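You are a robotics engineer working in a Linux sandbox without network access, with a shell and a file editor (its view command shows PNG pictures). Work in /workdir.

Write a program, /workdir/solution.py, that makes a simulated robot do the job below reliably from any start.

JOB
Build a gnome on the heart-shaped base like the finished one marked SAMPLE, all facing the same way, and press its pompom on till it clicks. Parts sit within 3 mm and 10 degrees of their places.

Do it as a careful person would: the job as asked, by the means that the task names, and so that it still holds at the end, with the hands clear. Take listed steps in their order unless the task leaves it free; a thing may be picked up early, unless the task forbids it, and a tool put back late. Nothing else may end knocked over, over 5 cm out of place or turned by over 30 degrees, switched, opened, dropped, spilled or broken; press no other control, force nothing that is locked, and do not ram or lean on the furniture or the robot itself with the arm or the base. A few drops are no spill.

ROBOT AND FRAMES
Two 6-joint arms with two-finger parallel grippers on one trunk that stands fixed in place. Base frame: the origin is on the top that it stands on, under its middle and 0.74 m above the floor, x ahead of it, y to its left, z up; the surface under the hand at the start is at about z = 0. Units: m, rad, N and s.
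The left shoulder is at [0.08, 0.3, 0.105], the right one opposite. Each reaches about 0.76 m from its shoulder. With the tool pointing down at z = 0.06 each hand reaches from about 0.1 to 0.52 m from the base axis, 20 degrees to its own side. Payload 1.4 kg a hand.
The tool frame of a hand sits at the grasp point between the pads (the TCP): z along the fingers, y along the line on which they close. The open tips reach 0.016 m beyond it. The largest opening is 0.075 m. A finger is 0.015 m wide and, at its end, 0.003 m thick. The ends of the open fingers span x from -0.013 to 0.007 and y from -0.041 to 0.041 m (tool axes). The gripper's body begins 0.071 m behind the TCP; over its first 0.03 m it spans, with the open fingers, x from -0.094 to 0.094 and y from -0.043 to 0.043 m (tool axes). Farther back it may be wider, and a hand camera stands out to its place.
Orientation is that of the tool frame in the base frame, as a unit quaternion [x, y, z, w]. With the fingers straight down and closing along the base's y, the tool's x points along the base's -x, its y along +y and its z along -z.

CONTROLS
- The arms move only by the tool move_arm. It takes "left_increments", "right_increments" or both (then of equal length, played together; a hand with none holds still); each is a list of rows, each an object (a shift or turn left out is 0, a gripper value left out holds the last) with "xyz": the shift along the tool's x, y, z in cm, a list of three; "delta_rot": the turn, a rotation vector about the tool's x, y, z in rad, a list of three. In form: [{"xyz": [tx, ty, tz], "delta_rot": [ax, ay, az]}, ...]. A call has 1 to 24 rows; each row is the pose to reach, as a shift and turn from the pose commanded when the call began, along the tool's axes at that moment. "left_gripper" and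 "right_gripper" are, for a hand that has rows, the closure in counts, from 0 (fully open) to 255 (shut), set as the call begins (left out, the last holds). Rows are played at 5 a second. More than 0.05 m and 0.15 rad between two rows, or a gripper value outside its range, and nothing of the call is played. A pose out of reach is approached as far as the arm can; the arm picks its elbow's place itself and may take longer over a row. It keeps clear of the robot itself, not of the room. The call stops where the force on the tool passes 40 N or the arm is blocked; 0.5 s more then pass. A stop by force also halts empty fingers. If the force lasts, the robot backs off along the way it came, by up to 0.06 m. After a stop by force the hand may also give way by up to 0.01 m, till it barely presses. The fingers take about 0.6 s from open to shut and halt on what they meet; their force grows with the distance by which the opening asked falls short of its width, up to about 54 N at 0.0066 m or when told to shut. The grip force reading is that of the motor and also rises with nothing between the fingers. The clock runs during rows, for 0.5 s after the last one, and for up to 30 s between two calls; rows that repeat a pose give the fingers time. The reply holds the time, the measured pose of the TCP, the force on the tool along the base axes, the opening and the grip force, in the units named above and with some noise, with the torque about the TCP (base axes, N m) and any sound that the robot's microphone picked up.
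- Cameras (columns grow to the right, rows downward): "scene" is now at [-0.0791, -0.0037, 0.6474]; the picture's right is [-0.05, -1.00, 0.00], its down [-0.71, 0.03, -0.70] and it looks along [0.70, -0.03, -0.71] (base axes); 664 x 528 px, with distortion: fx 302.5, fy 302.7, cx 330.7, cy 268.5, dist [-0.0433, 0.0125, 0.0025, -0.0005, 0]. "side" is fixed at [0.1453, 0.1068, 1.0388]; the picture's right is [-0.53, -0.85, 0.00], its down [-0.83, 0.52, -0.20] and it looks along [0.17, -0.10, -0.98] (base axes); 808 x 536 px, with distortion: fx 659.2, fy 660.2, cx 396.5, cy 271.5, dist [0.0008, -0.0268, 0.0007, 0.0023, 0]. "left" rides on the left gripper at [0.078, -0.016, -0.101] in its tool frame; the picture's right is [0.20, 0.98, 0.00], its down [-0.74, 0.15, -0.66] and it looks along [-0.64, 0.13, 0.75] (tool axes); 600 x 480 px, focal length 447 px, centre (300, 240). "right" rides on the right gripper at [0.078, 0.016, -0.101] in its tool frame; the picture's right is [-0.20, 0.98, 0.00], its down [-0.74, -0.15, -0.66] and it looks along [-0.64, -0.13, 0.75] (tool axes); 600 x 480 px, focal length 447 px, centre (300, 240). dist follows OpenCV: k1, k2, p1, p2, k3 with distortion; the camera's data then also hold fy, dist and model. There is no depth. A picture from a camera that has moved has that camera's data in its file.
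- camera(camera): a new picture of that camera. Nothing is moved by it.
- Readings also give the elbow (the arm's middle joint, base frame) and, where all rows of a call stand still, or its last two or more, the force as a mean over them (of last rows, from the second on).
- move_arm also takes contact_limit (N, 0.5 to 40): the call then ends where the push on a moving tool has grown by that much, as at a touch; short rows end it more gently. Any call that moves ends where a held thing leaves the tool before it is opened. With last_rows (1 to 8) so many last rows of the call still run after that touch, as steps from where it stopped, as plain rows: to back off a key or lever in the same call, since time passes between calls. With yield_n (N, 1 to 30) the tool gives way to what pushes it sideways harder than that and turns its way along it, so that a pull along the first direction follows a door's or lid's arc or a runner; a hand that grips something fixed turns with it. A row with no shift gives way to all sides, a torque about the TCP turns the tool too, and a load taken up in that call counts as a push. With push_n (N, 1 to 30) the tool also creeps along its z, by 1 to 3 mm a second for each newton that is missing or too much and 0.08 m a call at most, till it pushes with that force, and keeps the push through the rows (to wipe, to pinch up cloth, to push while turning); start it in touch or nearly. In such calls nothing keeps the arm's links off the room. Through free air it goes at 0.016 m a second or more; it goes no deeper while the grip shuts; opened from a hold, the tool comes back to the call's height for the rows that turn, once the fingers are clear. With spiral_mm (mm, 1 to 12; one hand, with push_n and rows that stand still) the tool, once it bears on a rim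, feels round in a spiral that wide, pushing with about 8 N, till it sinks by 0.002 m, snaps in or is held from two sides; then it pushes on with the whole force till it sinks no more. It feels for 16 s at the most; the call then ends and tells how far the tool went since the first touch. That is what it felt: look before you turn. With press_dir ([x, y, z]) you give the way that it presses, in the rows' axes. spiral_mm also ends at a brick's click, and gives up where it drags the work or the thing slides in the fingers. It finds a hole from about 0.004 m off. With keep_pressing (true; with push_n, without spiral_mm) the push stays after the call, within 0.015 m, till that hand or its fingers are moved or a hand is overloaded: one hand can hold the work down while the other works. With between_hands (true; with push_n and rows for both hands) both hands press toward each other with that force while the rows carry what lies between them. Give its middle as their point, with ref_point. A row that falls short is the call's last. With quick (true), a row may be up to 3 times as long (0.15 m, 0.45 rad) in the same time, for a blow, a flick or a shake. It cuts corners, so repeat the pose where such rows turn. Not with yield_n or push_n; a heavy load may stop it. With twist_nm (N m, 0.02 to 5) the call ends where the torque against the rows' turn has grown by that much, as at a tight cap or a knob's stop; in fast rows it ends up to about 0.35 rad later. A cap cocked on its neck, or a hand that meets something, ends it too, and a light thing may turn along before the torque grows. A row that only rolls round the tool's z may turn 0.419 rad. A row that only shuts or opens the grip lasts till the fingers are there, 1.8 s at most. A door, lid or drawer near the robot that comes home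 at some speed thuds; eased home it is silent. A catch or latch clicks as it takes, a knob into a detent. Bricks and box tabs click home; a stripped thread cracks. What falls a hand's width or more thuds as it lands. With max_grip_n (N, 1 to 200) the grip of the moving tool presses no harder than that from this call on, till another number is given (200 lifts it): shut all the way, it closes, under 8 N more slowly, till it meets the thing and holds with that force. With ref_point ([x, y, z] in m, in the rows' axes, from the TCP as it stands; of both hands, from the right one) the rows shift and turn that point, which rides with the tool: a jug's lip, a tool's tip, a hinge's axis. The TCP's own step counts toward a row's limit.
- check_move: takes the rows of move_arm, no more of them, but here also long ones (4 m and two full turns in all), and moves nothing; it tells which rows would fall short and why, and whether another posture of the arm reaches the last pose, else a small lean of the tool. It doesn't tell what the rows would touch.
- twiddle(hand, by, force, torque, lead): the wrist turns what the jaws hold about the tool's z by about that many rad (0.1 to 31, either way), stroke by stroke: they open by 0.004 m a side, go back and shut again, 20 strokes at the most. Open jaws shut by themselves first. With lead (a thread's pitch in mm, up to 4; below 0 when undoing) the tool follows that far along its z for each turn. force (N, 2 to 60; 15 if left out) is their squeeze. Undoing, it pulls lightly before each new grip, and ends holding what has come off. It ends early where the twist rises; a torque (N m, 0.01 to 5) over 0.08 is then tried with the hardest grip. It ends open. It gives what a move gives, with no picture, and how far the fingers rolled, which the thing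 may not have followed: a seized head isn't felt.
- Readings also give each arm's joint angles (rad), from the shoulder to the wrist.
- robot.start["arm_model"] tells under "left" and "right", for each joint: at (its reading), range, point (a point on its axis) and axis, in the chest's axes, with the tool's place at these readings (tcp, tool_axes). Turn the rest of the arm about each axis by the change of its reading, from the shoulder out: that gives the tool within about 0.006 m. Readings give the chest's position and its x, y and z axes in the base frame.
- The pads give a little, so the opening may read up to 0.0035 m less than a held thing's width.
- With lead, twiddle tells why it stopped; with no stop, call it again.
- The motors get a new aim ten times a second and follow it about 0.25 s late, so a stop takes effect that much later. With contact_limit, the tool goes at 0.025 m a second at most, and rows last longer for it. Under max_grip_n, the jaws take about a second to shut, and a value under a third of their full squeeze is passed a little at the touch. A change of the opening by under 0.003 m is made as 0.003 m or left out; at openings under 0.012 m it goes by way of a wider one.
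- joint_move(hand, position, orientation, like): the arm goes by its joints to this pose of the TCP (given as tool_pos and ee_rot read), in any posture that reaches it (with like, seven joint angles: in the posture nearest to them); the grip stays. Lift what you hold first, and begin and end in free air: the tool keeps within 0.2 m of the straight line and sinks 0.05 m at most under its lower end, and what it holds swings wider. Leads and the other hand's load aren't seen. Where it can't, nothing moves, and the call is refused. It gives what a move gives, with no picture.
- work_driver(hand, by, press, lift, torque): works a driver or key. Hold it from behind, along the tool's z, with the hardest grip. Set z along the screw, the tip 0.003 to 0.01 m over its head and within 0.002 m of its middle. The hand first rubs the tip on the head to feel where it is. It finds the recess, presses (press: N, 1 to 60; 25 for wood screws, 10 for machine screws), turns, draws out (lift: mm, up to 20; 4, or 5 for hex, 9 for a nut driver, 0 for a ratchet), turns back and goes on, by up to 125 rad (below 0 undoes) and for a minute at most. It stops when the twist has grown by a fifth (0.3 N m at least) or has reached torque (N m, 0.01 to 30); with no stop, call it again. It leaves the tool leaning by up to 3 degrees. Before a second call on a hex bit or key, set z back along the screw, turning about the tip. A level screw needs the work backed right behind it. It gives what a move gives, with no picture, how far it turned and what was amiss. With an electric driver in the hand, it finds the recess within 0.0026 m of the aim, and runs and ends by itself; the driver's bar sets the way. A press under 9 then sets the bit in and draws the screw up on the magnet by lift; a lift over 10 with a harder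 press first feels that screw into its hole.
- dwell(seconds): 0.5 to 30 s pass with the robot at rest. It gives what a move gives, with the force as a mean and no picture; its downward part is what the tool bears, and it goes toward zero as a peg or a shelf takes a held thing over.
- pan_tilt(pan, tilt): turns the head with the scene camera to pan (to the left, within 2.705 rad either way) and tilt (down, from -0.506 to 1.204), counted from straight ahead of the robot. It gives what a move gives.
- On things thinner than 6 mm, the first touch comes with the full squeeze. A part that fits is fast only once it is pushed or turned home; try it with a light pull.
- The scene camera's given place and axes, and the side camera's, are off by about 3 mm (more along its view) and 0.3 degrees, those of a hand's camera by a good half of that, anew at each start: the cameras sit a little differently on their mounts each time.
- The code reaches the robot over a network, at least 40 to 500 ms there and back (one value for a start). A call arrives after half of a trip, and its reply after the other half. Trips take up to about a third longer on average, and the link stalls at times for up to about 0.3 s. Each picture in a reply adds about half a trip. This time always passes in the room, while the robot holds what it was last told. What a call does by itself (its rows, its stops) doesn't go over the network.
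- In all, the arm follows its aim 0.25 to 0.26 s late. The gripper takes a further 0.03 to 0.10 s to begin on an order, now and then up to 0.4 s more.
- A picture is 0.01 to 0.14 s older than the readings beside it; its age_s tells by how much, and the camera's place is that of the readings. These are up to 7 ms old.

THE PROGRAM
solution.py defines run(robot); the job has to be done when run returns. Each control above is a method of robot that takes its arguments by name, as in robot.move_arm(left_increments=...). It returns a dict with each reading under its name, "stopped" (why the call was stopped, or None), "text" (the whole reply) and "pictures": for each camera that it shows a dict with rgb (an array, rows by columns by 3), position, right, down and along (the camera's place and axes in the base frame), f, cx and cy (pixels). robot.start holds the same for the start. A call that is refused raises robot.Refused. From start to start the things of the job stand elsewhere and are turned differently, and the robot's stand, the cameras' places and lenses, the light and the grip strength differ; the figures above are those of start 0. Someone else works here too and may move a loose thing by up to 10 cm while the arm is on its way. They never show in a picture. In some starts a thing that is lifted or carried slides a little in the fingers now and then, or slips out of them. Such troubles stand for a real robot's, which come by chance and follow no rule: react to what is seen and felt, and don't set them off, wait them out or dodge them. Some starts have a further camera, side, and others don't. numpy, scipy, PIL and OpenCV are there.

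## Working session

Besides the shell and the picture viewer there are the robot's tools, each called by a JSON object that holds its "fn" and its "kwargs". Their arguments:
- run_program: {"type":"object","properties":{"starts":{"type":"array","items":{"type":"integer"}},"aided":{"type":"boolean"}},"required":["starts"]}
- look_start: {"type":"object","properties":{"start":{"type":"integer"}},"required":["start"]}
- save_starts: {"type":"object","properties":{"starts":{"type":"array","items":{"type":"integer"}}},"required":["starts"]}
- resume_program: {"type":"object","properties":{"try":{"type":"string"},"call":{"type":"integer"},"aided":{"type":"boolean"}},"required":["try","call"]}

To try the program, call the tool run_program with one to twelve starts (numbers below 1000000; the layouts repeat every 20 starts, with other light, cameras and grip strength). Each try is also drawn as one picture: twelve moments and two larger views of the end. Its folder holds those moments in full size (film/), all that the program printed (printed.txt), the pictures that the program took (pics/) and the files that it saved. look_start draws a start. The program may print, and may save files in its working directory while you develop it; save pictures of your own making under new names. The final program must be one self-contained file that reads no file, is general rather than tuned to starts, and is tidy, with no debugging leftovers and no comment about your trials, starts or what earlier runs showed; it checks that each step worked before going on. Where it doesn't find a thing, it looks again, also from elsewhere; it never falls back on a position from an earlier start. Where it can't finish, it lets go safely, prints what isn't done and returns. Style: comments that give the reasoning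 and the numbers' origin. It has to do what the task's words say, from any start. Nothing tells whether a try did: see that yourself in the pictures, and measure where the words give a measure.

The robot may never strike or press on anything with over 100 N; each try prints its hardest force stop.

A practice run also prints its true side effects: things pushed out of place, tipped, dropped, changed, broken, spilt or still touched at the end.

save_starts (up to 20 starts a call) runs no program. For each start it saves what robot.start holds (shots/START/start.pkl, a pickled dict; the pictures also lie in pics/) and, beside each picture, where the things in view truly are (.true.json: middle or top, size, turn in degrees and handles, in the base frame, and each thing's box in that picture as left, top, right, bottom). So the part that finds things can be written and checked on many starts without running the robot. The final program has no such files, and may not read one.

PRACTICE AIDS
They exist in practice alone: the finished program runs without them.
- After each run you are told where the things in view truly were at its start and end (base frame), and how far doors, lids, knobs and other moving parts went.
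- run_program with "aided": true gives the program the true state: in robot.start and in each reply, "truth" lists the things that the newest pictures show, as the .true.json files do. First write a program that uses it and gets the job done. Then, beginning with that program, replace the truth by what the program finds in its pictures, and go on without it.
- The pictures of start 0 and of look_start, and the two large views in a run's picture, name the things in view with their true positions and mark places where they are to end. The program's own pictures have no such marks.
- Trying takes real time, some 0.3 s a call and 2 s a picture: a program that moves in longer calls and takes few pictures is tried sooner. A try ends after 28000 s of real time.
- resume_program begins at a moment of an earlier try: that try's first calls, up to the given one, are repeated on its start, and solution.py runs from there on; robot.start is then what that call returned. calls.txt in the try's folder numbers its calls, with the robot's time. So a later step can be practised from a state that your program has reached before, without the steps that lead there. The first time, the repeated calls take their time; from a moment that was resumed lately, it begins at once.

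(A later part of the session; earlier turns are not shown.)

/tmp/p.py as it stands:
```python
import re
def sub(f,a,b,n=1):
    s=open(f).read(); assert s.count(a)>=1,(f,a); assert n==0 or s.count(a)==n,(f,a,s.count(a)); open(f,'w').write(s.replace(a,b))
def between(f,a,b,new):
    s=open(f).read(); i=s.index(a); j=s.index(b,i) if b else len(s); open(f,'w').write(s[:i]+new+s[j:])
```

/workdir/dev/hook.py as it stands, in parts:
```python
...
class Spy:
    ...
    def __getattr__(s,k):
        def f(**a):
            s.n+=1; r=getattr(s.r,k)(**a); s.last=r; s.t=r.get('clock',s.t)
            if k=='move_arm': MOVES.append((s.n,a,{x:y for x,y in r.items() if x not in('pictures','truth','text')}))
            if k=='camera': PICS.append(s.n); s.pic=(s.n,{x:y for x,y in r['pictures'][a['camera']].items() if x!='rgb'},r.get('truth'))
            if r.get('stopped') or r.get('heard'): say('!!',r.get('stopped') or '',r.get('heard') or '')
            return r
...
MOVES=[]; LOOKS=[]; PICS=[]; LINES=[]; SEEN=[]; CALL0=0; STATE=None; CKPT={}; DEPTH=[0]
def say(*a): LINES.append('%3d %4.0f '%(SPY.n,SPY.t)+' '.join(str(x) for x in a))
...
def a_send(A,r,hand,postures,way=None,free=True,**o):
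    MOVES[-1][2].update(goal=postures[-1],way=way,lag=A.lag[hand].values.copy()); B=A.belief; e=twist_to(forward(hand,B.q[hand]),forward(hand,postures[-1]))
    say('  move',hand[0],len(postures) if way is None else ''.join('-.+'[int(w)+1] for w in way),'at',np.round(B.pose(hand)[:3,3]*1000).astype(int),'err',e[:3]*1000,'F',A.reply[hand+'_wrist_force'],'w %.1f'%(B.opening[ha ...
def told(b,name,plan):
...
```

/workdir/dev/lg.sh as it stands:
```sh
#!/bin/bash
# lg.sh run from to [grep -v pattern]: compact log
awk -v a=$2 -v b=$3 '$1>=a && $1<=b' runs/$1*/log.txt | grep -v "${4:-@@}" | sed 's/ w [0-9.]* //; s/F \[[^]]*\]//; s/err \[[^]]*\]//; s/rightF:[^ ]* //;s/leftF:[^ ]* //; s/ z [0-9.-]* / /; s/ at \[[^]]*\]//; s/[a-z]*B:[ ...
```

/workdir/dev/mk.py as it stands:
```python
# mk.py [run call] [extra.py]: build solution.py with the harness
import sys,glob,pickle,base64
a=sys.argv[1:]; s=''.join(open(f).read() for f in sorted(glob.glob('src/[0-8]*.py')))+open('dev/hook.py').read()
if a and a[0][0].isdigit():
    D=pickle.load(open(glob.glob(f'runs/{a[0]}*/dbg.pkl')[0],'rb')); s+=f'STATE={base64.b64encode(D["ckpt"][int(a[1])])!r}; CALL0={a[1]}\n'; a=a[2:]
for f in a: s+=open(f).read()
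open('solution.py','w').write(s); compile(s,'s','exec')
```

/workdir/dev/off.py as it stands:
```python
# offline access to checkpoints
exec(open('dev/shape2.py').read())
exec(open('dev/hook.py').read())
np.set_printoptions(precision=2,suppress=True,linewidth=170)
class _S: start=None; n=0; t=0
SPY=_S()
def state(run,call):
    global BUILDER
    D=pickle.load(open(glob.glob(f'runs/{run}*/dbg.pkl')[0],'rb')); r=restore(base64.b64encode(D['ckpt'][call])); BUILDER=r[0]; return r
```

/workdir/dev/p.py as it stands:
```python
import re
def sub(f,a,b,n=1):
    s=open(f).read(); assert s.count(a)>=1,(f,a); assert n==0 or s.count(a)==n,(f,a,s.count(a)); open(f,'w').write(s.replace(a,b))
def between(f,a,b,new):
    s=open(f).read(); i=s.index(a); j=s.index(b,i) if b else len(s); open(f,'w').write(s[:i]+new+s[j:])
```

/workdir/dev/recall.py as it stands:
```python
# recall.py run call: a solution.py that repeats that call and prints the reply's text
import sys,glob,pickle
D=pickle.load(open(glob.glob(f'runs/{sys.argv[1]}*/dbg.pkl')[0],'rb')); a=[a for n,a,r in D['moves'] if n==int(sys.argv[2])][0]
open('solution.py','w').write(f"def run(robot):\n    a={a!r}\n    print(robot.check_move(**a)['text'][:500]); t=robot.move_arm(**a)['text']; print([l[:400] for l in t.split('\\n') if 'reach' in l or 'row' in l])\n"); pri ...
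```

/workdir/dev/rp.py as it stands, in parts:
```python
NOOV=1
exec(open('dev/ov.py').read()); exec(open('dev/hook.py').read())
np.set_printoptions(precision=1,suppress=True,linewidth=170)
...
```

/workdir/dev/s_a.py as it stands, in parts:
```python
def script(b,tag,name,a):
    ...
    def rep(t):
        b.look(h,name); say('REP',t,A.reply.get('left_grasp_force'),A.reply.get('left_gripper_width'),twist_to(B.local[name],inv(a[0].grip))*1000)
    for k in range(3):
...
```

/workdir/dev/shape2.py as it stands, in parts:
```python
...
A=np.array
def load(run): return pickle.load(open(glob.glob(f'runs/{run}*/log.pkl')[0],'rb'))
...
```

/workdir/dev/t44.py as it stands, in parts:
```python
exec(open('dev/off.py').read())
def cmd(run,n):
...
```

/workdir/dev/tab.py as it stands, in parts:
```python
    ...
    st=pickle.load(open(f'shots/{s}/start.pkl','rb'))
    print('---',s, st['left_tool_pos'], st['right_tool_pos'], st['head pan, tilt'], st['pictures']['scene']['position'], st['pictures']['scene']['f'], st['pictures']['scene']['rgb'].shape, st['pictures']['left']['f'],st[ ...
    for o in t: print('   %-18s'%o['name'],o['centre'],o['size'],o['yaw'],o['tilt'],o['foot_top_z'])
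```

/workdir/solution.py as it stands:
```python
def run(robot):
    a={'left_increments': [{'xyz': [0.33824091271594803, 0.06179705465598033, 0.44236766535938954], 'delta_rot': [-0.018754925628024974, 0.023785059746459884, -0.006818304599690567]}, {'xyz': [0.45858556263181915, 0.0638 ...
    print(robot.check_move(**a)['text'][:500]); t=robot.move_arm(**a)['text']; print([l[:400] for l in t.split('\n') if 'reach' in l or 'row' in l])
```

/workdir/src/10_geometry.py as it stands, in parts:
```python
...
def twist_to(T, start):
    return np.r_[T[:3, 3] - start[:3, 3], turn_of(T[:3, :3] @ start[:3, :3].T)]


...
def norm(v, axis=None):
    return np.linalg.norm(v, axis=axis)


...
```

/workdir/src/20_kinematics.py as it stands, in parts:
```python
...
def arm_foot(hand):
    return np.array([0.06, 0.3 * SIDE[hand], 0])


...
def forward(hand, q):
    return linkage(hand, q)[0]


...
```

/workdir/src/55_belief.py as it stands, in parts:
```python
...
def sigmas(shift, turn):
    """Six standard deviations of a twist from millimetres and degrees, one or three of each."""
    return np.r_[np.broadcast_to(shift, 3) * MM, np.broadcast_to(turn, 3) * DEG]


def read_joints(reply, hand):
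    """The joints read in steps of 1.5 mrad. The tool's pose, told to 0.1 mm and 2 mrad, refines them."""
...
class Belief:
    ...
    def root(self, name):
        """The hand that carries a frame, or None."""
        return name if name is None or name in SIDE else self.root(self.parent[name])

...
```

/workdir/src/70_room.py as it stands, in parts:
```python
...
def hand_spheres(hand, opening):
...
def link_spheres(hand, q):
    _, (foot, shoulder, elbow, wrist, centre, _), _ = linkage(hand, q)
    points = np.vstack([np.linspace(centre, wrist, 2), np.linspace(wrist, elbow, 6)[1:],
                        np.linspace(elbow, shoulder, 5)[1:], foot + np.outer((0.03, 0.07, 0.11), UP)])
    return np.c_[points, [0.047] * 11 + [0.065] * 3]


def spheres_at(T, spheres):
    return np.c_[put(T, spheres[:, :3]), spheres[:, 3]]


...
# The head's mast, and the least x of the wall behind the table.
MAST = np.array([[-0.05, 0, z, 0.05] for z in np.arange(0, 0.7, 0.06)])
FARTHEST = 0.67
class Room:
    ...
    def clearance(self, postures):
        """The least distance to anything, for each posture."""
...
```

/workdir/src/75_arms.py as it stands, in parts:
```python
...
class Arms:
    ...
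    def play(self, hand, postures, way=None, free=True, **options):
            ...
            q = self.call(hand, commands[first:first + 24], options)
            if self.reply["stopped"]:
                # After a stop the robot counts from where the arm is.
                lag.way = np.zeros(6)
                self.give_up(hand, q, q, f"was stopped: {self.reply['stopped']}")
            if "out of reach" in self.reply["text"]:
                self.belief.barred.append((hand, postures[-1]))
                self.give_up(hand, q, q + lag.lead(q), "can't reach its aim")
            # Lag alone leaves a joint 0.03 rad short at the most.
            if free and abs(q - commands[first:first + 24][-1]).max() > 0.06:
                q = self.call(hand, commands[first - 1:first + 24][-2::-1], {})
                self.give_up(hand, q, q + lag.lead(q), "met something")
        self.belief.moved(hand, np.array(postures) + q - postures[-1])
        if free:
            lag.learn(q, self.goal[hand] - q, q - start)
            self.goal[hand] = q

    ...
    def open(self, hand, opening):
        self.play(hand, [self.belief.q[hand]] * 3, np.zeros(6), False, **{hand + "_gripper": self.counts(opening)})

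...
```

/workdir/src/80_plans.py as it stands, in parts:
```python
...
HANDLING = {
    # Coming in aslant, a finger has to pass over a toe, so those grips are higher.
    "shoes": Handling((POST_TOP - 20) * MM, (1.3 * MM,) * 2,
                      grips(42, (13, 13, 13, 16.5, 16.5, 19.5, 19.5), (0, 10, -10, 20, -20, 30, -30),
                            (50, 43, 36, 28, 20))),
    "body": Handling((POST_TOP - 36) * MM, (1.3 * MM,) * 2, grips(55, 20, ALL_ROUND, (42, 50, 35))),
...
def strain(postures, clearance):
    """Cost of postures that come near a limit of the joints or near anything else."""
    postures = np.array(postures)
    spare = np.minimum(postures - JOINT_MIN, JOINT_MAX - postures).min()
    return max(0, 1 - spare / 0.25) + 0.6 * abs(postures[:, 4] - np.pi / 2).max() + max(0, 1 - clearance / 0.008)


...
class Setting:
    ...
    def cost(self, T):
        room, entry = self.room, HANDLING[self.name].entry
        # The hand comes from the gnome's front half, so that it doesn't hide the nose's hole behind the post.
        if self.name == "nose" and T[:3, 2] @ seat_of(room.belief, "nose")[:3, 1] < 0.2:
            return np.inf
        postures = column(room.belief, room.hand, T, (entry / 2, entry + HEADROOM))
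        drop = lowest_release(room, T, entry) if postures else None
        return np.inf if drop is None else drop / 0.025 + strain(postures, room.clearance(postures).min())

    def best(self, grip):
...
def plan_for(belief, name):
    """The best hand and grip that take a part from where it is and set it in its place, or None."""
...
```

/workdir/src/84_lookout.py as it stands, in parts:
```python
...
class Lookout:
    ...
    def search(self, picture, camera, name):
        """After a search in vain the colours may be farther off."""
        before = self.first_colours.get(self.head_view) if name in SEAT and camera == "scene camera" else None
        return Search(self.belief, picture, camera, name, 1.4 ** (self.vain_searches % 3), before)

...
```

{"fn": "resume_program", "kwargs": {"try": "039_start35", "call": 219, "aided": true}}

```text
start 35: the program ran to its end; ended at 469 s after 2 calls; force stops 0; side effects: gnome beard is still touched; picture: runs/043_start35/film.png
truly, at the start (base frame, m): gnome base middle [0.26, -0.064, 0.064], turned -46.0 degrees; gnome shoe block middle [0.25, 0.267, 0.023], turned -98.0 degrees; gnome body middle [0.335, 0.165, 0.043], turned -98.0 degrees; gnome beard middle [0.347, 0.254, 0.052], turned -98.0 degrees; gnome nose middle [0.231, 0.179, 0.02], turned -98.0 degrees; gnome hat middle [0.32, -0.427, 0.075], turned -102.0 degrees; heart stake middle [0.36, -0.333, 0.054], turned -102.0 degrees; pink pompom middle [0.238, -0.333, 0.04], turned -102.0 degrees; beard board middle [0.291, 0.217, 0.041], turned -98.0 degrees; hat board middle [0.278, -0.362, 0.014], turned -102.0 degrees; sample gnome middle [0.562, -0.296, 0.121], turned -95.0 degrees
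truly, at the end (base frame, m): gnome base middle [0.263, -0.066, 0.064], turned -96.0 degrees; gnome shoe block middle [0.269, -0.052, 0.028], turned -96.0 degrees; gnome body middle [0.282, -0.054, 0.064], turned -96.0 degrees; gnome beard middle [0.272, -0.052, 0.118], turned -96.0 degrees; gnome nose middle [0.23, 0.179, 0.02], turned -98.0 degrees; gnome hat middle [0.32, -0.427, 0.075], turned -102.0 degrees; heart stake middle [0.36, -0.333, 0.054], turned -102.0 degrees; pink pompom middle [0.238, -0.333, 0.04], turned -102.0 degrees; hat board middle [0.278, -0.362, 0.014], turned -102.0 degrees; beard board middle [0.291, 0.217, 0.041], turned -98.0 degrees; sample gnome middle [0.562, -0.296, 0.121], turned -95.0 degrees
left hand would fall short: row 1, 2, 3 (row 1: the arm would meet the other arm; short by 0.005 m and 0.035 rad; no clear posture reaches the last pose from here; it does with the tool turned by [-0.227, 0.017, -0.14] rad about the base axes)
['left hand out of reach, approached as far as the arm can: row 1 (row 1: the arm would meet the other arm; short by 0.005 m and 0.035 rad)']
```

```bash
cd /workdir; cat > dev/t45.py <<'E'
exec(open('dev/off.py').read())
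def cloud(h,q,op): return np.vstack([spheres_at(forward(h,q),hand_spheres(h,op)),link_spheres(h,q)])
def near(ql,qr,ol=.045,orr=.075):
    a,b=cloud('left',ql,ol),cloud('right',qr,orr); d=cdist(a[:,:3],b[:,:3])-a[:,3:]-b[:,3]; i,j=np.unravel_index(d.argmin(),d.shape)
    return d.min()*1000,i-len(a),put(inv(forward('left',ql)),a[i,:3])*1000,j-len(b),put(inv(forward('right',qr)),b[j,:3])*1000
print(near(A([1.13,.35,1.36,1.13,2.05,.97]),A([0.48,-0.41,1.82,1.38,1.22,-0.75])))
# all rest postures of all runs
rows=[]
for f in sorted(glob.glob('runs/0[23]*/dbg.pkl')):
    if f<'runs/026': continue
    D=pickle.load(open(f,'rb')); last=None
    for n,a,r in D['moves']:
        q=[read_joints(r,h) for h in SIDE]
        if last is None or abs(np.r_[q[0],q[1]]-last).max()>.1:
            last=np.r_[q[0],q[1]]
            if norm(A(r['left_tool_pos'])-r['right_tool_pos'])<.4: rows.append((*near(*q,round(r['left_gripper_width'],3),round(r['right_gripper_width'],3)),f[5:-8],n))
rows.sort(key=lambda r:r[0])
for r in [r for r in rows if '036' not in r[-2]][:28]: print('%.0f'%r[0],r[1],np.round(r[2]).astype(int),r[3],np.round(r[4]).astype(int),*r[5:])
E
python3 dev/t45.py; python3 dev/ov.py 039_start35 2 1 218 219
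```

```text
(np.float64(26.859854534255323), np.int64(-14), array([ -44.00,    0.00, -166.30]), np.int64(-86), array([-85.00,  40.50, -73.00]))
-14 -122 [-52 -54 -36] -18 [  80   16 -106] 027_start14 186
-10 -141 [-43 -50 -26] -18 [  80   16 -106] 027_start14 185
1 -110 [-56  60 -48] -18 [  80   16 -106] 027_start14 400
6 -251 [ 6 10 16] -249 [ 0 11 16] 038_start3 369
9 -48 [-17 -54 -73] -1 [251   6 -21] 029_start29 298
10 -48 [-17 -54 -73] -1 [249   2  -9] 027_start9 293
12 -90 [-85 -13 -73] -18 [  80   16 -106] 027_start14 202
13 -245 [  6 -30  16] -158 [  6 -24 -18] 038_start3 620
13 -181 [-29  36 -11] -178 [-29  35 -11] 038_start3 181
13 -39 [ -4 -54 -73] -88 [-85  13 -73] 039_start35 222
15 -93 [-85 -54 -73] -18 [  80   16 -106] 026_start6 224
15 -93 [-85 -54 -73] -18 [  80   16 -106] 028_start26 194
15 -247 [-5 -2 16] -245 [  6 -17  16] 038_start3 389
16 -93 [-85 -54 -73] -18 [  80   16 -106] 028_start26 212
16 -242 [  6 -32  16] -206 [  6 -32   4] 039_start35 112
17 -245 [  6 -20  16] -250 [-5 14 16] 038_start3 713
17 -30 [ 10 -54 -73] -1 [249   2 -21] 035_start3 168
17 -30 [ 10 -54 -73] -1 [248   4 -23] 028_start23 337
17 -30 [ 10 -54 -73] -1 [249   3 -23] 038_start3 667
18 -30 [ 10 -54 -73] -1 [249   2  -9] 027_start9 300
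18 -94 [  6 -60 -48] -85 [-85  54 -73] 035_start10 90
18 -93 [-85 -54 -73] -89 [-85   0 -73] 039_start39 102
19 -57 [-31 -54 -73] -90 [-85 -13 -73] 039_start35 223
19 -117 [-71  40 -48] -18 [  80   16 -106] 027_start14 244
21 -30 [ 10 -54 -73] -1 [249   3 -23] 038_start3 663
21 -30 [ 10 -54 -73] -1 [249   2  -9] 027_start9 289
21 -85 [-85  54 -73] -18 [  80   16 -106] 027_start14 275
21 -30 [ 10 -54 -73] -1 [250   6 -21] 029_start29 294
```

View /workdir/runs/043_start35/film.png

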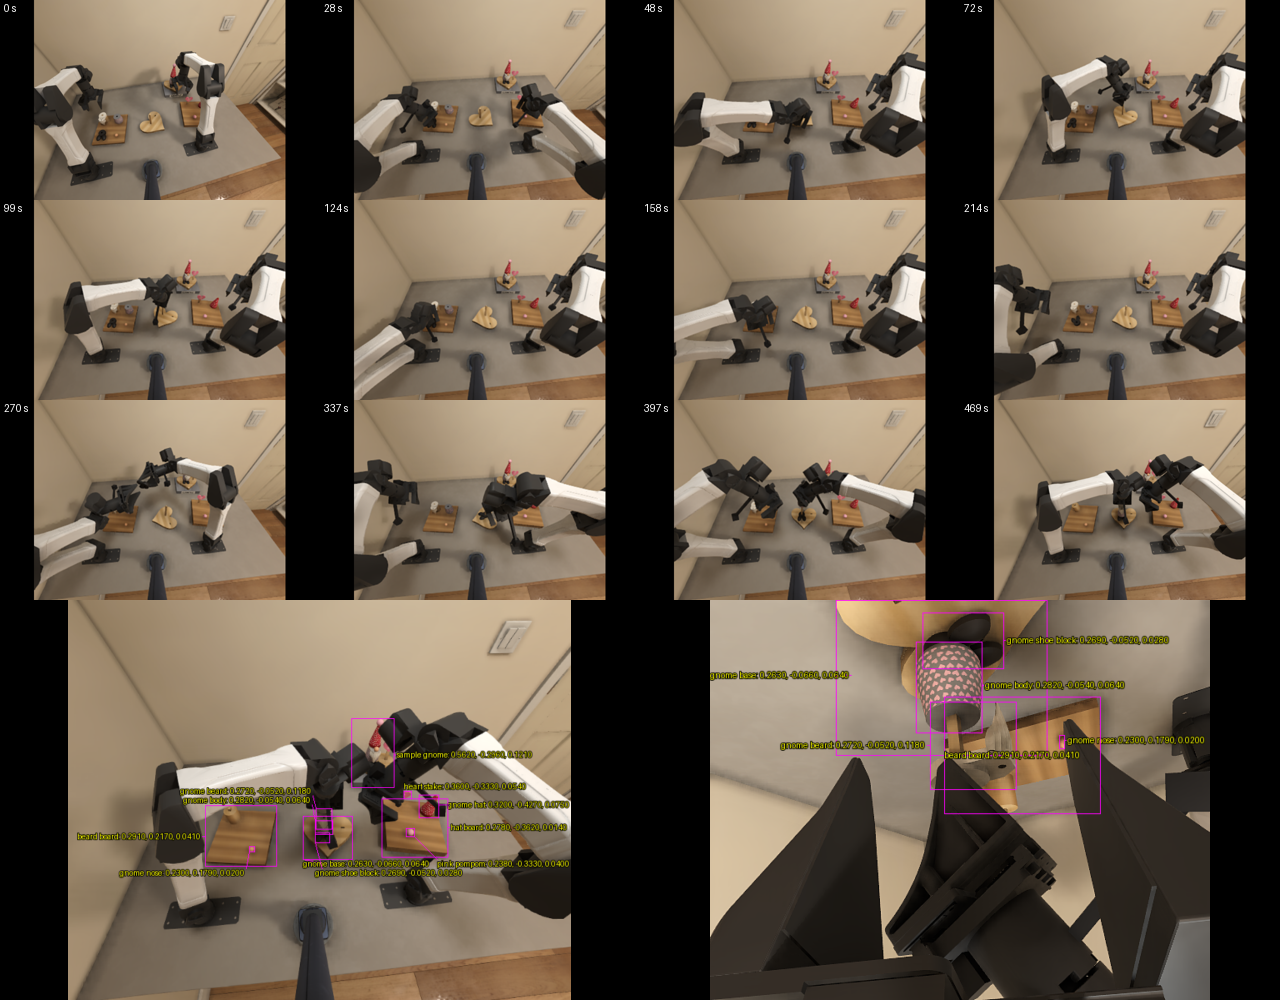

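```bash
cd /workdir; python3 dev/recall.py 039_start39 67 >/dev/null
```

```text
(no output)
```

{"fn": "resume_program", "kwargs": {"try": "039_start39", "call": 66, "aided": true}}

```text
start 39: the program ran to its end; ended at 163 s after 2 calls; force stops 0; side effects: none; picture: runs/044_start39/film.png
truly, at the start (base frame, m): gnome base middle [0.312, -0.039, 0.064], turned 37.0 degrees; gnome shoe block middle [0.247, 0.355, 0.023], turned -90.0 degrees; gnome body middle [0.345, 0.265, 0.043], turned -90.0 degrees; gnome beard middle [0.345, 0.355, 0.052], turned -90.0 degrees; gnome nose middle [0.231, 0.115, 0.013], turned 17.0 degrees; gnome hat middle [0.303, -0.429, 0.075], turned -122.0 degrees; heart stake middle [0.372, -0.354, 0.054], turned -122.0 degrees; pink pompom middle [0.257, -0.312, 0.04], turned -122.0 degrees; beard board middle [0.295, 0.31, 0.041], turned -90.0 degrees; hat board middle [0.285, -0.353, 0.014], turned -122.0 degrees; sample gnome middle [0.528, -0.224, 0.121], turned -89.0 degrees
truly, at the end (base frame, m): gnome base middle [0.311, -0.039, 0.064], turned -90.0 degrees; gnome shoe block middle [0.259, 0.349, 0.023], turned -88.0 degrees; gnome body middle [0.345, 0.265, 0.043], turned -90.0 degrees; gnome beard middle [0.345, 0.355, 0.052], turned -90.0 degrees; gnome nose middle [0.231, 0.115, 0.013], turned 17.0 degrees; gnome hat middle [0.303, -0.429, 0.075], turned -122.0 degrees; heart stake middle [0.372, -0.354, 0.054], turned -122.0 degrees; pink pompom middle [0.257, -0.312, 0.04], turned -122.0 degrees; hat board middle [0.285, -0.353, 0.014], turned -122.0 degrees; beard board middle [0.295, 0.31, 0.041], turned -90.0 degrees; sample gnome middle [0.528, -0.224, 0.121], turned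 -89.0 degrees
left hand would fall short: row 11, 12 (row 11: the arm would meet the robot's body; short by 0.005 m and 0.017 rad; no clear posture reaches the last pose from here; it does with the tool turned by [-0.192, -0.07, -0.157] rad about the base axes)
["left hand out of reach, approached as far as the arm can: row 11 (row 11: the arm would meet the robot's body; short by 0.007 m and 0.017 rad)"]
```

```bash
cd /workdir; cat > dev/t46.py <<'E'
exec(open('dev/off.py').read())
q=A([1.44,-0.03,2.07,1.24,2.21,1.85]); h='left'; T=forward(h,q)
S=spheres_at(T,hand_spheres(h,.075)); L=link_spheres(h,q)
print(S[-4:]*1000); print(L*1000); print(gap(S,MAST).min(),gap(S,L[-6:]).min(),gap(L[:7],MAST).min())
d=norm(S[:,:2],1)-S[:,3]; print(S[d.argmin()]*1000,d.min())
rows=[]
for f in sorted(glob.glob('runs/0[23]*/dbg.pkl')):
    if f<'runs/026': continue
    D=pickle.load(open(f,'rb')); last=None
    for n,a,r in D['moves']:
        h='left' if 'left_increments' in a else 'right'; q=read_joints(r,h)
        if r[h+'_tool_pos'][0]<.25 and (last is None or abs(q-last).max()>.1):
            last=q; S=np.vstack([spheres_at(forward(h,q),hand_spheres(h,.075)),link_spheres(h,q)[:7]]); d=norm(S[:,:2]-[-.03,0],1)-S[:,3]; rows.append((d.min(),S[d.argmin()],f[5:-8],n))
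rows.sort(key=lambda r:r[0])
for r in rows[:14]: print('%.0f'%(r[0]*1000),np.round(r[1]*1000),*r[2:])
E
python3 dev/t46.py
```

```text
[[ 40.91  14.59 115.73  23.00]
 [ 95.22  36.18 162.77  13.00]
 [ 80.43  30.32 150.65  13.00]
 [ 65.64  24.46 138.53  13.00]]
[[ 92.28  54.59 238.32  47.00]
 [ 93.61  44.47 311.61  47.00]
 [ 87.21  93.18 323.07  47.00]
 [ 80.80 141.89 334.52  47.00]
 [ 74.39 190.60 345.97  47.00]
 [ 67.98 239.31 357.43  47.00]
 [ 61.58 288.02 368.88  47.00]
 [ 61.83 286.06 302.91  47.00]
 [ 62.09 284.10 236.94  47.00]
 [ 62.35 282.13 170.97  47.00]
 [ 62.61 280.17 105.00  47.00]
 [ 60.00 300.00  30.00  65.00]
 [ 60.00 300.00  70.00  65.00]
 [ 60.00 300.00 110.00  65.00]]
0.01916983020023367 0.10937933265423051 0.05378919748424571
[ 40.91  14.59 115.73  23.00] 0.02043180992217667
49 [ 40.00  15.00 116.00  23.00] 039_start39 67
50 [ 42.00  15.00 154.00  23.00] 039_start39 68
56 [ 44.00  25.00 160.00  23.00] 035_start3 54
61 [ -2.00 -72.00 201.00  16.00] 035_start7 113
61 [ 41.00 -32.00 193.00  16.00] 028_start17 281
64 [ 46.00 -26.00 107.00  16.00] 028_start17 287
65 [ 47.00 -24.00 142.00  16.00] 028_start17 283
66 [ 47.00 -26.00 144.00  16.00] 028_start17 292
68 [ 55.00 -34.00 190.00  23.00] 029_start28 14
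68 [ 24.00 -64.00 206.00  16.00] 035_start7 112
74 [ 27.00 -69.00 215.00  16.00] 035_start7 190
79 [-33.00 -95.00 204.00  16.00] 035_start7 191
81 [ 18.00  92.00 113.00  23.00] 039_start39 72
84 [ 67.00  24.00 131.00  16.00] 035_start12 87
```

```bash
cd /workdir; cat > /tmp/e.py <<'E'
exec(open('dev/p.py').read())
f='src/70_room.py'
sub(f,"    return np.c_[points, [0.047] * 11 + [0.065] * 3]","    return np.c_[points, [0.068] * 2 + [0.047] * 9 + [0.065] * 3]")
sub(f,"[-0.05, 0, z, 0.05]","[-0.05, 0, z, 0.08]")
f='src/75_arms.py'
sub(f,'''            # Lag alone leaves a joint 0.03 rad short at the most.
            if free and abs(q - commands[first:first + 24][-1]).max() > 0.06:
''','''            # Lag alone leaves the tool 12 mm and 2.5 degrees from its command at the most.
            if free and abs(twist_to(forward(hand, q), forward(hand, self.command[hand])) / sigmas(20, 5)).max() > 1:
''')
sub('dev/hook.py',"            if r.get('stopped') or","            if 'out of reach' in r.get('text',''): say('!! stop',[l[-150:] for l in r['text'].split('\\n') if 'reach' in l])\n            if r.get('stopped') or")
sub('dev/hook.py',"    say('  move',hand[0]","    MOVES[-1][2].update(off=twist_to(forward(hand,B.q[hand]),forward(hand,A.command[hand])),free=free)\n    say('  move',hand[0]")
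E
python3 /tmp/e.py; cat > dev/sm.py <<'E'
# sm.py run: per part calls / entry strokes
import sys,glob,re
for d in sorted(glob.glob(f'runs/{sys.argv[1]}*')):
    L=open(d+'/log.txt').read().split('\n'); o=[]; st=0; c0=0; prev=False
    for l in L:
        if 'CKPT insert' in l: c0=c0 or int(l.split()[0])
        s=bool(re.search(r'move . \.\+\.\.\.\. .*entry',l))
        if s and not prev and c0: st+=1
        if 'move' in l or 'look' in l: prev=s
        if '== set' in l: o.append('%s %d/%d'%(l.split()[-1][:4],int(l.split()[0])-c0,st)); st=0; c0=0
    print(d[9:],' '.join(o),'T%d'%sum('TROUBLE' in l for l in L))
E
python3 dev/sm.py 039; cat dev/t25.py | head -30
```

```text
start32 shoe 30/1 body 25/1 bear 21/1 nose 22/1 stak 23/1 hat 24/1 pomp 31/1 T1
start33 shoe 24/1 body 31/1 bear 21/2 nose 27/1 stak 45/2 hat 22/1 pomp 28/1 T0
start34 shoe 27/1 body 31/1 bear 22/1 nose 30/1 stak 23/1 hat 25/1 pomp 32/1 T1
start35 shoe 80/1 body 23/1 bear 59/1 nose 53/1 stak 28/1 hat 26/1 pomp 30/1 T5
start36 shoe 27/1 body 27/1 bear 66/1 nose 135/7 stak 22/1 hat 21/1 pomp 32/1 T1
start37  T8
start38 shoe 27/1 body 23/1 bear 25/1 nose 21/2 stak 26/1 hat 22/1 pomp 25/1 T0
start39 shoe 30/1 body 24/1 bear 28/1 nose 24/1 stak 41/2 hat 23/1 pomp 28/1 T2
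NOMAIN2=1
exec(open('dev/t18.py').read())
def world(s):
    st=pickle.load(open(f'shots/{s}/start.pkl','rb')); tr={}
    for f in glob.glob(f'shots/{s}/pics/*.true.json'): tr.update({o['name']:o for o in json.load(open(f))['things']})
    if s<10:
        for e in load(f'007_start{s+20}'): tr={**truth(e),**tr}
    B=Belief(st)
    for h in SIDE: B.q[h]=parked(h)
    for n in ('base','sample','beard board','hat board'):
        if n=='beard board' and NAMES[n] not in tr: return None
        o=tr[NAMES[n]]; T=tpose(n,o); T[2,3]=0; B.place(n,None,T,sigmas(1,1))
    for n,(b,p) in STOCK.items(): B.place(n,b,offset(p),sigmas(1,1))
    if NAMES['nose'] in tr:
        c=tr[NAMES['nose']]['centre']
        if c[2]<.016: B.place('nose',None,standing(c[0],c[1],0),sigmas(1,1))
    return B,st
def describe(B,n,p):
    if p is None: return f'{n}: NONE'
    R=p.grip[:3,:3]; return '%s:%s c%.1f a%.0f p%.0f'%(n,p.hand[0],p.cost,wrap(np.arctan2(R[1,2],R[0,2])-np.pi/2)/DEG,np.arccos(-R[2,2])/DEG)
if 'NOMAIN3' not in globals():
  for s in range(20):
    W=world(s)
    if W is None: print(s,'?'); continue
    B,st=W; t=time.time(); out=[]; T=B.pose('base'); final=standing(*T[:3,3],yaw_of(B.pose('sample')))
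    d=T[:3,3]-arm_foot('left'); friendly=standing(*T[:3,3],np.arctan2(d[1],d[0])-np.pi/2+.3)
    for n in SEAT:
        B.local['base']=friendly if n in ('shoes','body','beard','nose') else final
        p=plan_for(B,n); out.append(describe(B,n,p))
        if n in ('shoes','beard'): out[-1]+='/%.1f'%(getattr(plan_for(B.supposing({'base':final}),n),'cost',9))
```

```bash
cd /workdir; bash dev/lg.sh 039_start36 240 400 | grep -v "move l [.+-]\{6\} \[nose.*entry+[345]" | sed 's/ rot.*//' | cut -c1-118 | head -100
```

```text
240 451 look l beard:.66/267/4 nose:.86/90/4 base:.93/81/1 stake:.75/192/2 body:.86/47/0 pompom:.59/75/2 [nose xy [-2.
241 451 look r beard:.59/289/6 base:.70/55/1 nose:.83/44/3 body:.80/70/1 [nose xy [-2.1 1.7] (entry+23.5)
242 454 move l 3 [nose xy [2.4 1.3] (entry+7.5)
243 454 look l beard:.70/251/2 nose:.64/91/4 base:.94/96/0 body:.80/71/1 stake:.82/124/1 pompom:.65/74/0 [nose xy [2.4
244 454 look r beard:.62/284/1 base:.73/53/0 nose:.76/43/2 body:.78/71/0 [nose xy [2.4 1.4] (entry+7.1)
245 457 move l ..+.+. [nose xy [0.5 0.9] (entry+6.7)
246 458 move l ..+..- [nose xy [0.5 0.8] (entry+6.5)
247 459 move l ..+..- [nose xy [0.6 0.8] (entry+6.6)
249 460 look l beard:.72/240/1 nose:.72/89/4 base:.94/102/0 body:.82/69/0 stake:.81/109/1 shoes:.87/53/0 pompom:.65/74
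250 460 look r beard:.61/286/2 base:.73/53/0 nose:.83/41/1 body:.79/73/0 [nose xy [0.2 0.1] (entry+4.5)
251 463 move l .+.... [nose xy [0.5 0.9] (entry-0.9)
252 464 move l .+.... [nose xy [0.7 0.9] (entry-1.3)
253 464 look l beard:.66/226/12!0.4 base:.93/108/4 nose:.78/76/0 body:.85/76/0 stake:.80/100/0 shoes:.86/71/0 pompom:.
254 464 look r beard:.64/266/3 base:.70/52/0 nose:.66/26/1 body:.73/79/5 (retried) [nose xy [0.6 1.1] (entry+0.1)
257 474 move l .-+-+. [nose xy [-0.3 -0.5] (entry+8.0)
258 475 move l .+.-.. [nose xy [1.5 3.9] (entry+8.2)
259 476 move l ..+.+. [nose xy [-0.0 -1.4] (entry-0.5)
267 485 look l beard:.69/246/12!0.4 nose:.75/89/2 base:.94/95/1 body:.80/74/0 stake:.77/155/0 pompom:.59/75/0 [nose xy
268 485 look r beard:.60/281/2 base:.79/53/1 nose:.80/43/1 body:.80/77/1 [nose xy [1.2 0.5] (entry+4.4)
269 485 look l beard:.69/247/1 nose:.71/89/1 base:.94/95/1 body:.78/75/0 stake:.77/155/0 pompom:.64/75/0 [nose xy [1.2
270 485 look r beard:.61/281/0 base:.77/52/0 nose:.79/45/0 body:.80/77/0 [nose xy [1.2 0.6] (entry+4.4)
271 485 look l beard:.70/246/1 nose:.73/88/0 base:.91/94/1 body:.76/75/0 stake:.76/157/1 pompom:.65/75/0 [nose xy [1.2
272 485 look r beard:.61/281/0 base:.78/52/0 nose:.78/45/0 body:.81/77/0 [nose xy [1.2 0.6] (entry+4.4)
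273 485 look l beard:.70/246/1 nose:.71/88/0 base:.92/94/1 body:.74/76/0 stake:.78/155/1 pompom:.65/75/0 [nose xy [1.2
274 485 look r beard:.61/280/0 base:.77/52/0 nose:.78/44/1 body:.80/77/0 [nose xy [1.2 0.6] (entry+4.5)
275 485 look l beard:.70/246/2 nose:.75/89/0 base:.92/94/2 body:.74/77/0 stake:.78/154/1 pompom:.62/74/0 [nose xy [1.3
276 485 look r beard:.60/280/1 base:.78/53/0 nose:.78/44/1 body:.81/78/0 [nose xy [1.3 0.6] (entry+4.5)
277 493 move l .+.... [nose xy [2.6 1.6] (entry-1.1)
278 495 move l .+.... [nose xy [2.8 1.6] (entry-1.1)
279 495 look l beard:.66/230/13!0.4 base:.91/101/1 nose:.80/80/0 body:.83/83/1 stake:.80/137/0 shoes:.86/45/0 pompom:.
280 495 look r beard:.66/268/2 base:.77/52/0 body:.75/84/3 nose:.66/28/2 [nose xy [2.0 2.4] (entry+0.3)
281 498 move l .-.... [nose xy [2.6 3.3] (entry+7.9)
282 499 move l -.+... [nose xy [1.7 -0.1] (entry+1.7)
286 503 move l ...+.. [nose xy [-1.4 -1.0] (entry+2.6)
289 506 look l beard:.67/234/3 nose:.78/88/0 base:.92/98/0 body:.83/78/0 stake:.78/157/0 pompom:.60/75/0 [nose xy [0.0
290 506 look r beard:.65/280/2 nose:.66/40/0 base:.76/52/0 body:.75/86/3 [nose xy [0.0 1.1] (entry+3.0)
291 508 move l .+.... [nose xy [0.5 2.2] (entry-0.4)
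292 510 move l .+.... [nose xy [0.9 3.1] (entry-0.7)
293 510 look l beard:.66/230/9 base:.93/98/1 nose:.73/76/1 body:.84/77/0 stake:.78/151/0 pompom:.64/76/0 [nose xy [0.6
294 510 look r beard:.64/270/1 base:.73/52/0 nose:.58/32/1 body:.77/86/1 (retried) [nose xy [0.6 3.5] (entry+0.4)
295 513 move l .-.... [nose xy [0.9 6.9] (entry+11.5)
296 514 move l .+.+.. [nose xy [0.4 3.1] (entry+10.9)
297 516 move l .+.+.. [nose xy [0.0 1.4] (entry+6.9)
298 517 move l ..+... [nose xy [-0.0 0.8] (entry+7.1)
299 518 move l .+.... [nose xy [0.4 2.3] (entry+6.1)
300 519 move l ...+.. [nose xy [0.2 0.0] (entry+6.5)
301 520 move l .+.-.. [nose xy [0.7 2.5] (entry+8.0)
302 521 move l ..+... [nose xy [0.5 1.5] (entry+7.5)
304 523 move l .....- [nose xy [-0.1 2.1] (entry+7.8)
306 525 look l beard:.68/240/12!0.4 nose:.72/88/0 base:.95/98/1 body:.81/74/0 stake:.77/147/0 pompom:.63/75/0 [nose xy
307 525 look r beard:.62/281/2 base:.72/54/0 nose:.76/41/1 body:.77/81/1 [nose xy [0.1 0.5] (entry+4.0)
308 532 move l -+-+-. [nose xy [2.9 0.0] (entry+6.9)
309 533 move l ..+.+. [nose xy [-0.0 -2.1] (entry-0.2)
312 537 move l ..+... [nose xy [0.1 -1.2] (entry+1.4)
313 538 move l ..-... [nose xy [1.0 2.0] (entry+11.4)
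314 539 move l .++... [nose xy [0.1 -1.9] (entry+2.6)
315 540 move l ..-... [nose xy [1.0 2.0] (entry+10.8)
317 543 move l ..-.+. [nose xy [0.2 0.9] (entry+6.0)
318 543 look l beard:.69/257/10!0.4 nose:.70/89/0 base:.94/104/2 body:.80/73/0 stake:.82/112/1 pompom:.61/75/0 shoes:.
319 543 look r beard:.63/280/1 base:.69/54/0 body:.72/86/1 nose:.77/43/0 [nose xy [-0.6 1.6] (entry+6.2)
320 543 look l beard:.68/256/0 nose:.69/90/0 base:.95/104/1 body:.82/73/0 stake:.82/112/0 shoes:.83/49/0 pompom:.69/70
321 543 look r beard:.63/281/0 base:.71/54/0 body:.74/85/1 nose:.76/43/0 [nose xy [-0.6 1.7] (entry+6.3)
322 543 look l beard:.68/255/1 nose:.66/89/0 base:.95/104/1 body:.82/73/0 stake:.81/112/0 shoes:.87/48/0 pompom:.69/70
323 543 look r beard:.62/281/0 base:.70/54/0 body:.74/85/1 nose:.75/44/0 (retried) [nose xy [-0.6 1.7] (entry+6.3)
324 543 look l beard:.66/254/1 nose:.65/87/0 base:.94/104/1 body:.80/73/0 stake:.80/112/0 shoes:.83/48/0 pompom:.67/67
325 543 look r beard:.62/282/0 base:.72/55/1 body:.72/84/0 nose:.80/42/0 [nose xy [-0.6 1.7] (entry+6.3)
326 550 move l .+.... [nose xy [-0.4 1.4] (entry-0.6)
327 551 move l .+.... [nose xy [-0.1 1.7] (entry-0.6)
328 551 look l beard:.66/226/6 base:.94/110/1 nose:.73/76/1 body:.86/77/0 shoes:.90/72/0 stake:.77/100/0 pompom:.71/68
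329 551 look r beard:.64/266/6 base:.72/54/1 body:.71/84/1 nose:.55/30/1 (retried) [nose xy [-0.0 1.8] (entry+0.0)
330 554 move l .-.... [nose xy [-0.9 -0.5] (entry+7.4)
333 562 move l .+.-.. [nose xy [-0.5 1.6] (entry+2.6)
336 565 move l ...+.. [nose xy [-0.8 0.3] (entry+1.5)
337 566 move l .-...+ [nose xy [-0.8 0.3] (entry+6.3)
342 571 look l beard:.67/241/1 nose:.75/88/0 base:.92/97/0 body:.84/76/0 stake:.77/149/1 pompom:.65/74/0 [nose xy [0.0
343 571 look r beard:.64/281/1 base:.79/53/0 nose:.77/42/0 body:.74/80/0 [nose xy [0.1 1.4] (entry+4.2)
344 573 move l ...+.- [nose xy [-0.7 -0.6] (entry+2.8)
345 574 move l ...-.. [nose xy [-0.4 0.7] (entry+2.5)
346 574 look l beard:.67/229/0 nose:.73/88/0 base:.93/99/0 body:.84/79/0 stake:.80/135/1 shoes:.81/45/0 pompom:.66/74/
347 574 look r beard:.63/277/0 base:.77/53/0 nose:.71/38/0 body:.76/80/0 [nose xy [-0.4 0.7] (entry+2.4)
348 577 move l .+.... [nose xy [-0.5 0.4] (entry-1.1)
349 578 move l .+.... [nose xy [-0.3 0.5] (entry-1.3)
350 578 look l beard:.67/226/12 base:.92/103/1 nose:.73/74/0 body:.83/78/0 stake:.81/123/0 shoes:.87/55/0 pompom:.69/7
351 578 look r beard:.64/264/1 base:.76/53/0 body:.74/80/0 nose:.62/33/1 (retried) [nose xy [-0.3 0.8] (entry-0.1)
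352 580 move l .-.... [nose xy [-0.2 0.7] (entry+1.6)
353 582 move l .-...+ [nose xy [0.5 0.8] (entry+10.2)
356 585 move l .+.-.- [nose xy [0.0 0.5] (entry+2.9)
357 586 move l ...-.. [nose xy [0.3 0.0] (entry+2.2)
358 589 move l .+-+.. [nose xy [-0.6 -2.5] (entry+1.9)
361 592 look l beard:.67/232/2 nose:.77/88/0 base:.94/100/0 body:.83/79/0 stake:.81/134/0 shoes:.82/49/0 pompom:.65/74
362 592 look r beard:.65/279/1 base:.80/53/0 nose:.69/46/1 body:.75/78/0 [nose xy [0.4 0.4] (entry+3.4)
363 594 move l .+.... [nose xy [0.9 0.2] (entry+0.9)
364 596 move l .+.... [nose xy [0.7 -1.1] (entry-5.7)
365 596 look l beard:.70/207/8 base:.90/111/3 nose:.82/65/1 body:.82/78/0 shoes:.87/84/2 stake:.81/107/0 pompom:.68/75
366 596 look r beard:.60/255/9!0.4 base:.77/57/2 body:.77/76/1 nose:.73/16/1 (retried) [nose xy [0.6 -0.4] (entry-6.0)
367 596 look l beard:.69/208/1 base:.92/111/1 nose:.80/65/0 body:.80/76/0 stake:.80/107/0 shoes:.87/84/0 pompom:.62/75
368 596 look r beard:.59/258/2 base:.78/55/0 body:.77/78/0 nose:.66/15/0 (retried) [nose xy [0.4 -0.2] (entry-5.9)
369 601 move l ...... 
370 602 move l 4 
371 602 look l beard:.72/247/1 nose:.85/117/2 base:.88/112/1 body:.87/47/0 pompom:.55/73/1 
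```

```bash
cd /workdir; cat > dev/t47.py <<'E'
exec(open('dev/off.py').read())
import re
rows=[]
for d in sorted(glob.glob('runs/0[23]*')):
    if d<'runs/028' or d[5:8] in('030','031','032','033','034','035','036'): continue
    try: L=open(d+'/log.txt').read().split('\n')
    except: continue
    st=0; c0=0; prev=False
    for l in L:
        if 'CKPT insert' in l: c0=int(l.split()[0]); st=0
        m=re.search(r'move (.) \.\+\.\.\.\. at \[([^]]*)\].*\[(\w+) xy.*entry',l)
        if m and c0:
            if not prev: st+=1
            h='left' if m[1]=='l' else 'right'; dist=norm(A(m[2].split(),float)[:2]/1000-arm_foot(h)[:2]); n=m[3]
        if 'move' in l or 'look' in l: prev=bool(m)
        if '== set' in l and c0 and st: rows.append((n,h[0],dist,int(l.split()[0])-c0,st,d[5:])); c0=0
for n in SEAT:
    print(n,' '.join('%s%d:%d%s'%(r[1],r[2]*100,r[3],'*'*(r[4]-1)) for r in sorted((r for r in rows if r[0]==n),key=lambda r:r[2])))
E
python3 dev/t47.py
```

```text
shoes l38:24 l39:25 l40:27 l41:30 l42:26 l43:23 l48:27 l50:30 l53:27
body r33:23 r34:27 r36:25 r37:24 l38:31 r38:23 l41:31 l41:27 r42:25
beard l38:21* l41:28 l41:22 l41:22 l42:23 l42:25 l45:25 l50:21 l54:34
nose r35:24 r35:21* r37:23 l37:30 r39:27 l40:27 r40:22 l41:32 l51:135******
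stake r29:28 r34:22 r34:41* r35:27 r39:28 r39:45* r39:26 r40:23 r47:23
hat r33:26 r34:21 r36:21 r37:23 r38:22 l41:21* r42:22 r42:24 r52:25
pompom r34:32 r37:28 l38:28 l40:32 l41:30 l41:28 l42:29 r42:31 l44:25
```

```bash
cd /workdir; cat > /tmp/e.py <<'E'
exec(open('dev/p.py').read())
f='src/80_plans.py'
sub(f,'room, entry = self.room, HANDLING[self.name].entry\n','room, (entry, play, _) = self.room, HANDLING[self.name]\n')
sub(f,'''        return np.inf if drop is None else drop / 0.025 + strain(postures, room.clearance(postures).min())
''','''        if drop is None:
            return np.inf
        # A far-stretched arm has the most friction in its joints, and so is the hardest to place finely.
        stretch = (max(0, norm((T[:3, 3] - arm_foot(room.hand))[:2]) - 0.38) / 0.1) ** 2 * MM / min(play)
        return drop / 0.025 + stretch + strain(postures, room.clearance(postures).min())
''')
E
python3 /tmp/e.py; cat > dev/t48.py <<'E'
# replan at each fetch checkpoint of some runs
exec(open('dev/off.py').read())
import sys
from multiprocessing import Pool
def one(d):
    D=pickle.load(open(d+'/dbg.pkl','rb')); o=[]; done=set()
    for n in D['ckpt']:
        b,tag,name,_=state(d[5:],n)
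        if tag=='fetch' and name not in done and not b.belief.root(name):
            done.add(name); p=plan_for(b.belief,name); o.append('%s:%s'%(name[:4],p and '%s%.1f'%(p.hand[0],p.cost)))
    return d[5:]+' '+' '.join(o)
print('\n'.join(Pool(2).map(one,sorted(glob.glob(f'runs/{sys.argv[1]}*')))))
E
python3 dev/t48.py 039; for s in 32 33 34 35 36 38 39; do grep "== take" runs/039_start$s/log.txt | awk '{printf "%s:%s%s ", substr($5,1,4),substr($6,1,1),$8}'; echo; done
```

```text
039_start32 shoe:l2.3 body:r0.3 bear:l1.6 nose:r0.4 stak:r0.3 hat:r1.0 pomp:r0.8
039_start33 shoe:l1.2 body:l0.4 bear:l0.4 nose:r0.4 stak:r0.3 hat:r1.1 pomp:l0.5
039_start34 shoe:l0.9 body:l0.1 bear:l0.2 nose:l0.3 stak:r4.0 hat:r2.8 pomp:l0.6
039_start35 shoe:l1.6 body:r0.1 bear:l0.4 nose:l1.1 stak:r0.1 hat:r1.0 pomp:r0.8
039_start36 shoe:l3.3 body:r0.4 bear:l3.1 nose:r0.6 stak:r0.1 hat:r0.9 pomp:r0.5
039_start37 
039_start38 shoe:l1.9 body:r0.4 bear:l1.7 nose:r0.5 stak:r0.1 hat:r0.7 pomp:r0.7
039_start39 shoe:l1.9 body:r0.4 bear:l0.5 nose:r0.4 stak:r0.1 hat:r0.9 pomp:r0.7
base:r0.4 base:r0.3 shoe:l1.0 body:r0.2 bear:l0.3 nose:r0.4 stak:r0.2 hat:r0.8 pomp:r0.5 
base:l0.8 base:r0.3 shoe:l1.2 body:l0.4 bear:l0.4 nose:r0.4 stak:r0.2 hat:r1.0 pomp:l0.5 
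base:l0.3 base:r0.3 shoe:l0.8 body:l0.1 bear:l0.2 nose:l0.3 stak:r2.0 hat:r1.1 pomp:l0.5 
base:l0.4 base:l0.2 shoe:l1.4 shoe:r0.8 base:r0.3 body:r0.1 bear:l0.3 base:r0.3 nose:l1.1 base:l0.8 stak:r0.1 hat:r1.0 pomp:l0.8 
base:r0.3 base:l0.2 shoe:l1.6 body:r0.4 bear:l1.3 base:r0.5 nose:l0.3 base:r0.9 stak:r0.1 hat:r0.9 pomp:r0.5 
shoe:l1.1 shoe:l1.1 shoe:l1.1 shoe:l1.1 shoe:l1.1 shoe:l1.1 shoe:l1.1 shoe:l1.1 base:r0.2 base:r0.3 body:r0.4 bear:l1.3 nose:r0.5 stak:r0.1 hat:r0.7 pomp:l0.5 
base:r1.0 shoe:l1.8 shoe:l2.2 body:r0.4 bear:l0.4 nose:r0.4 stak:r0.1 hat:r0.9 pomp:r0.7 
```

```bash
cd /workdir; python3 dev/mk.py
```

```text
(no output)
```

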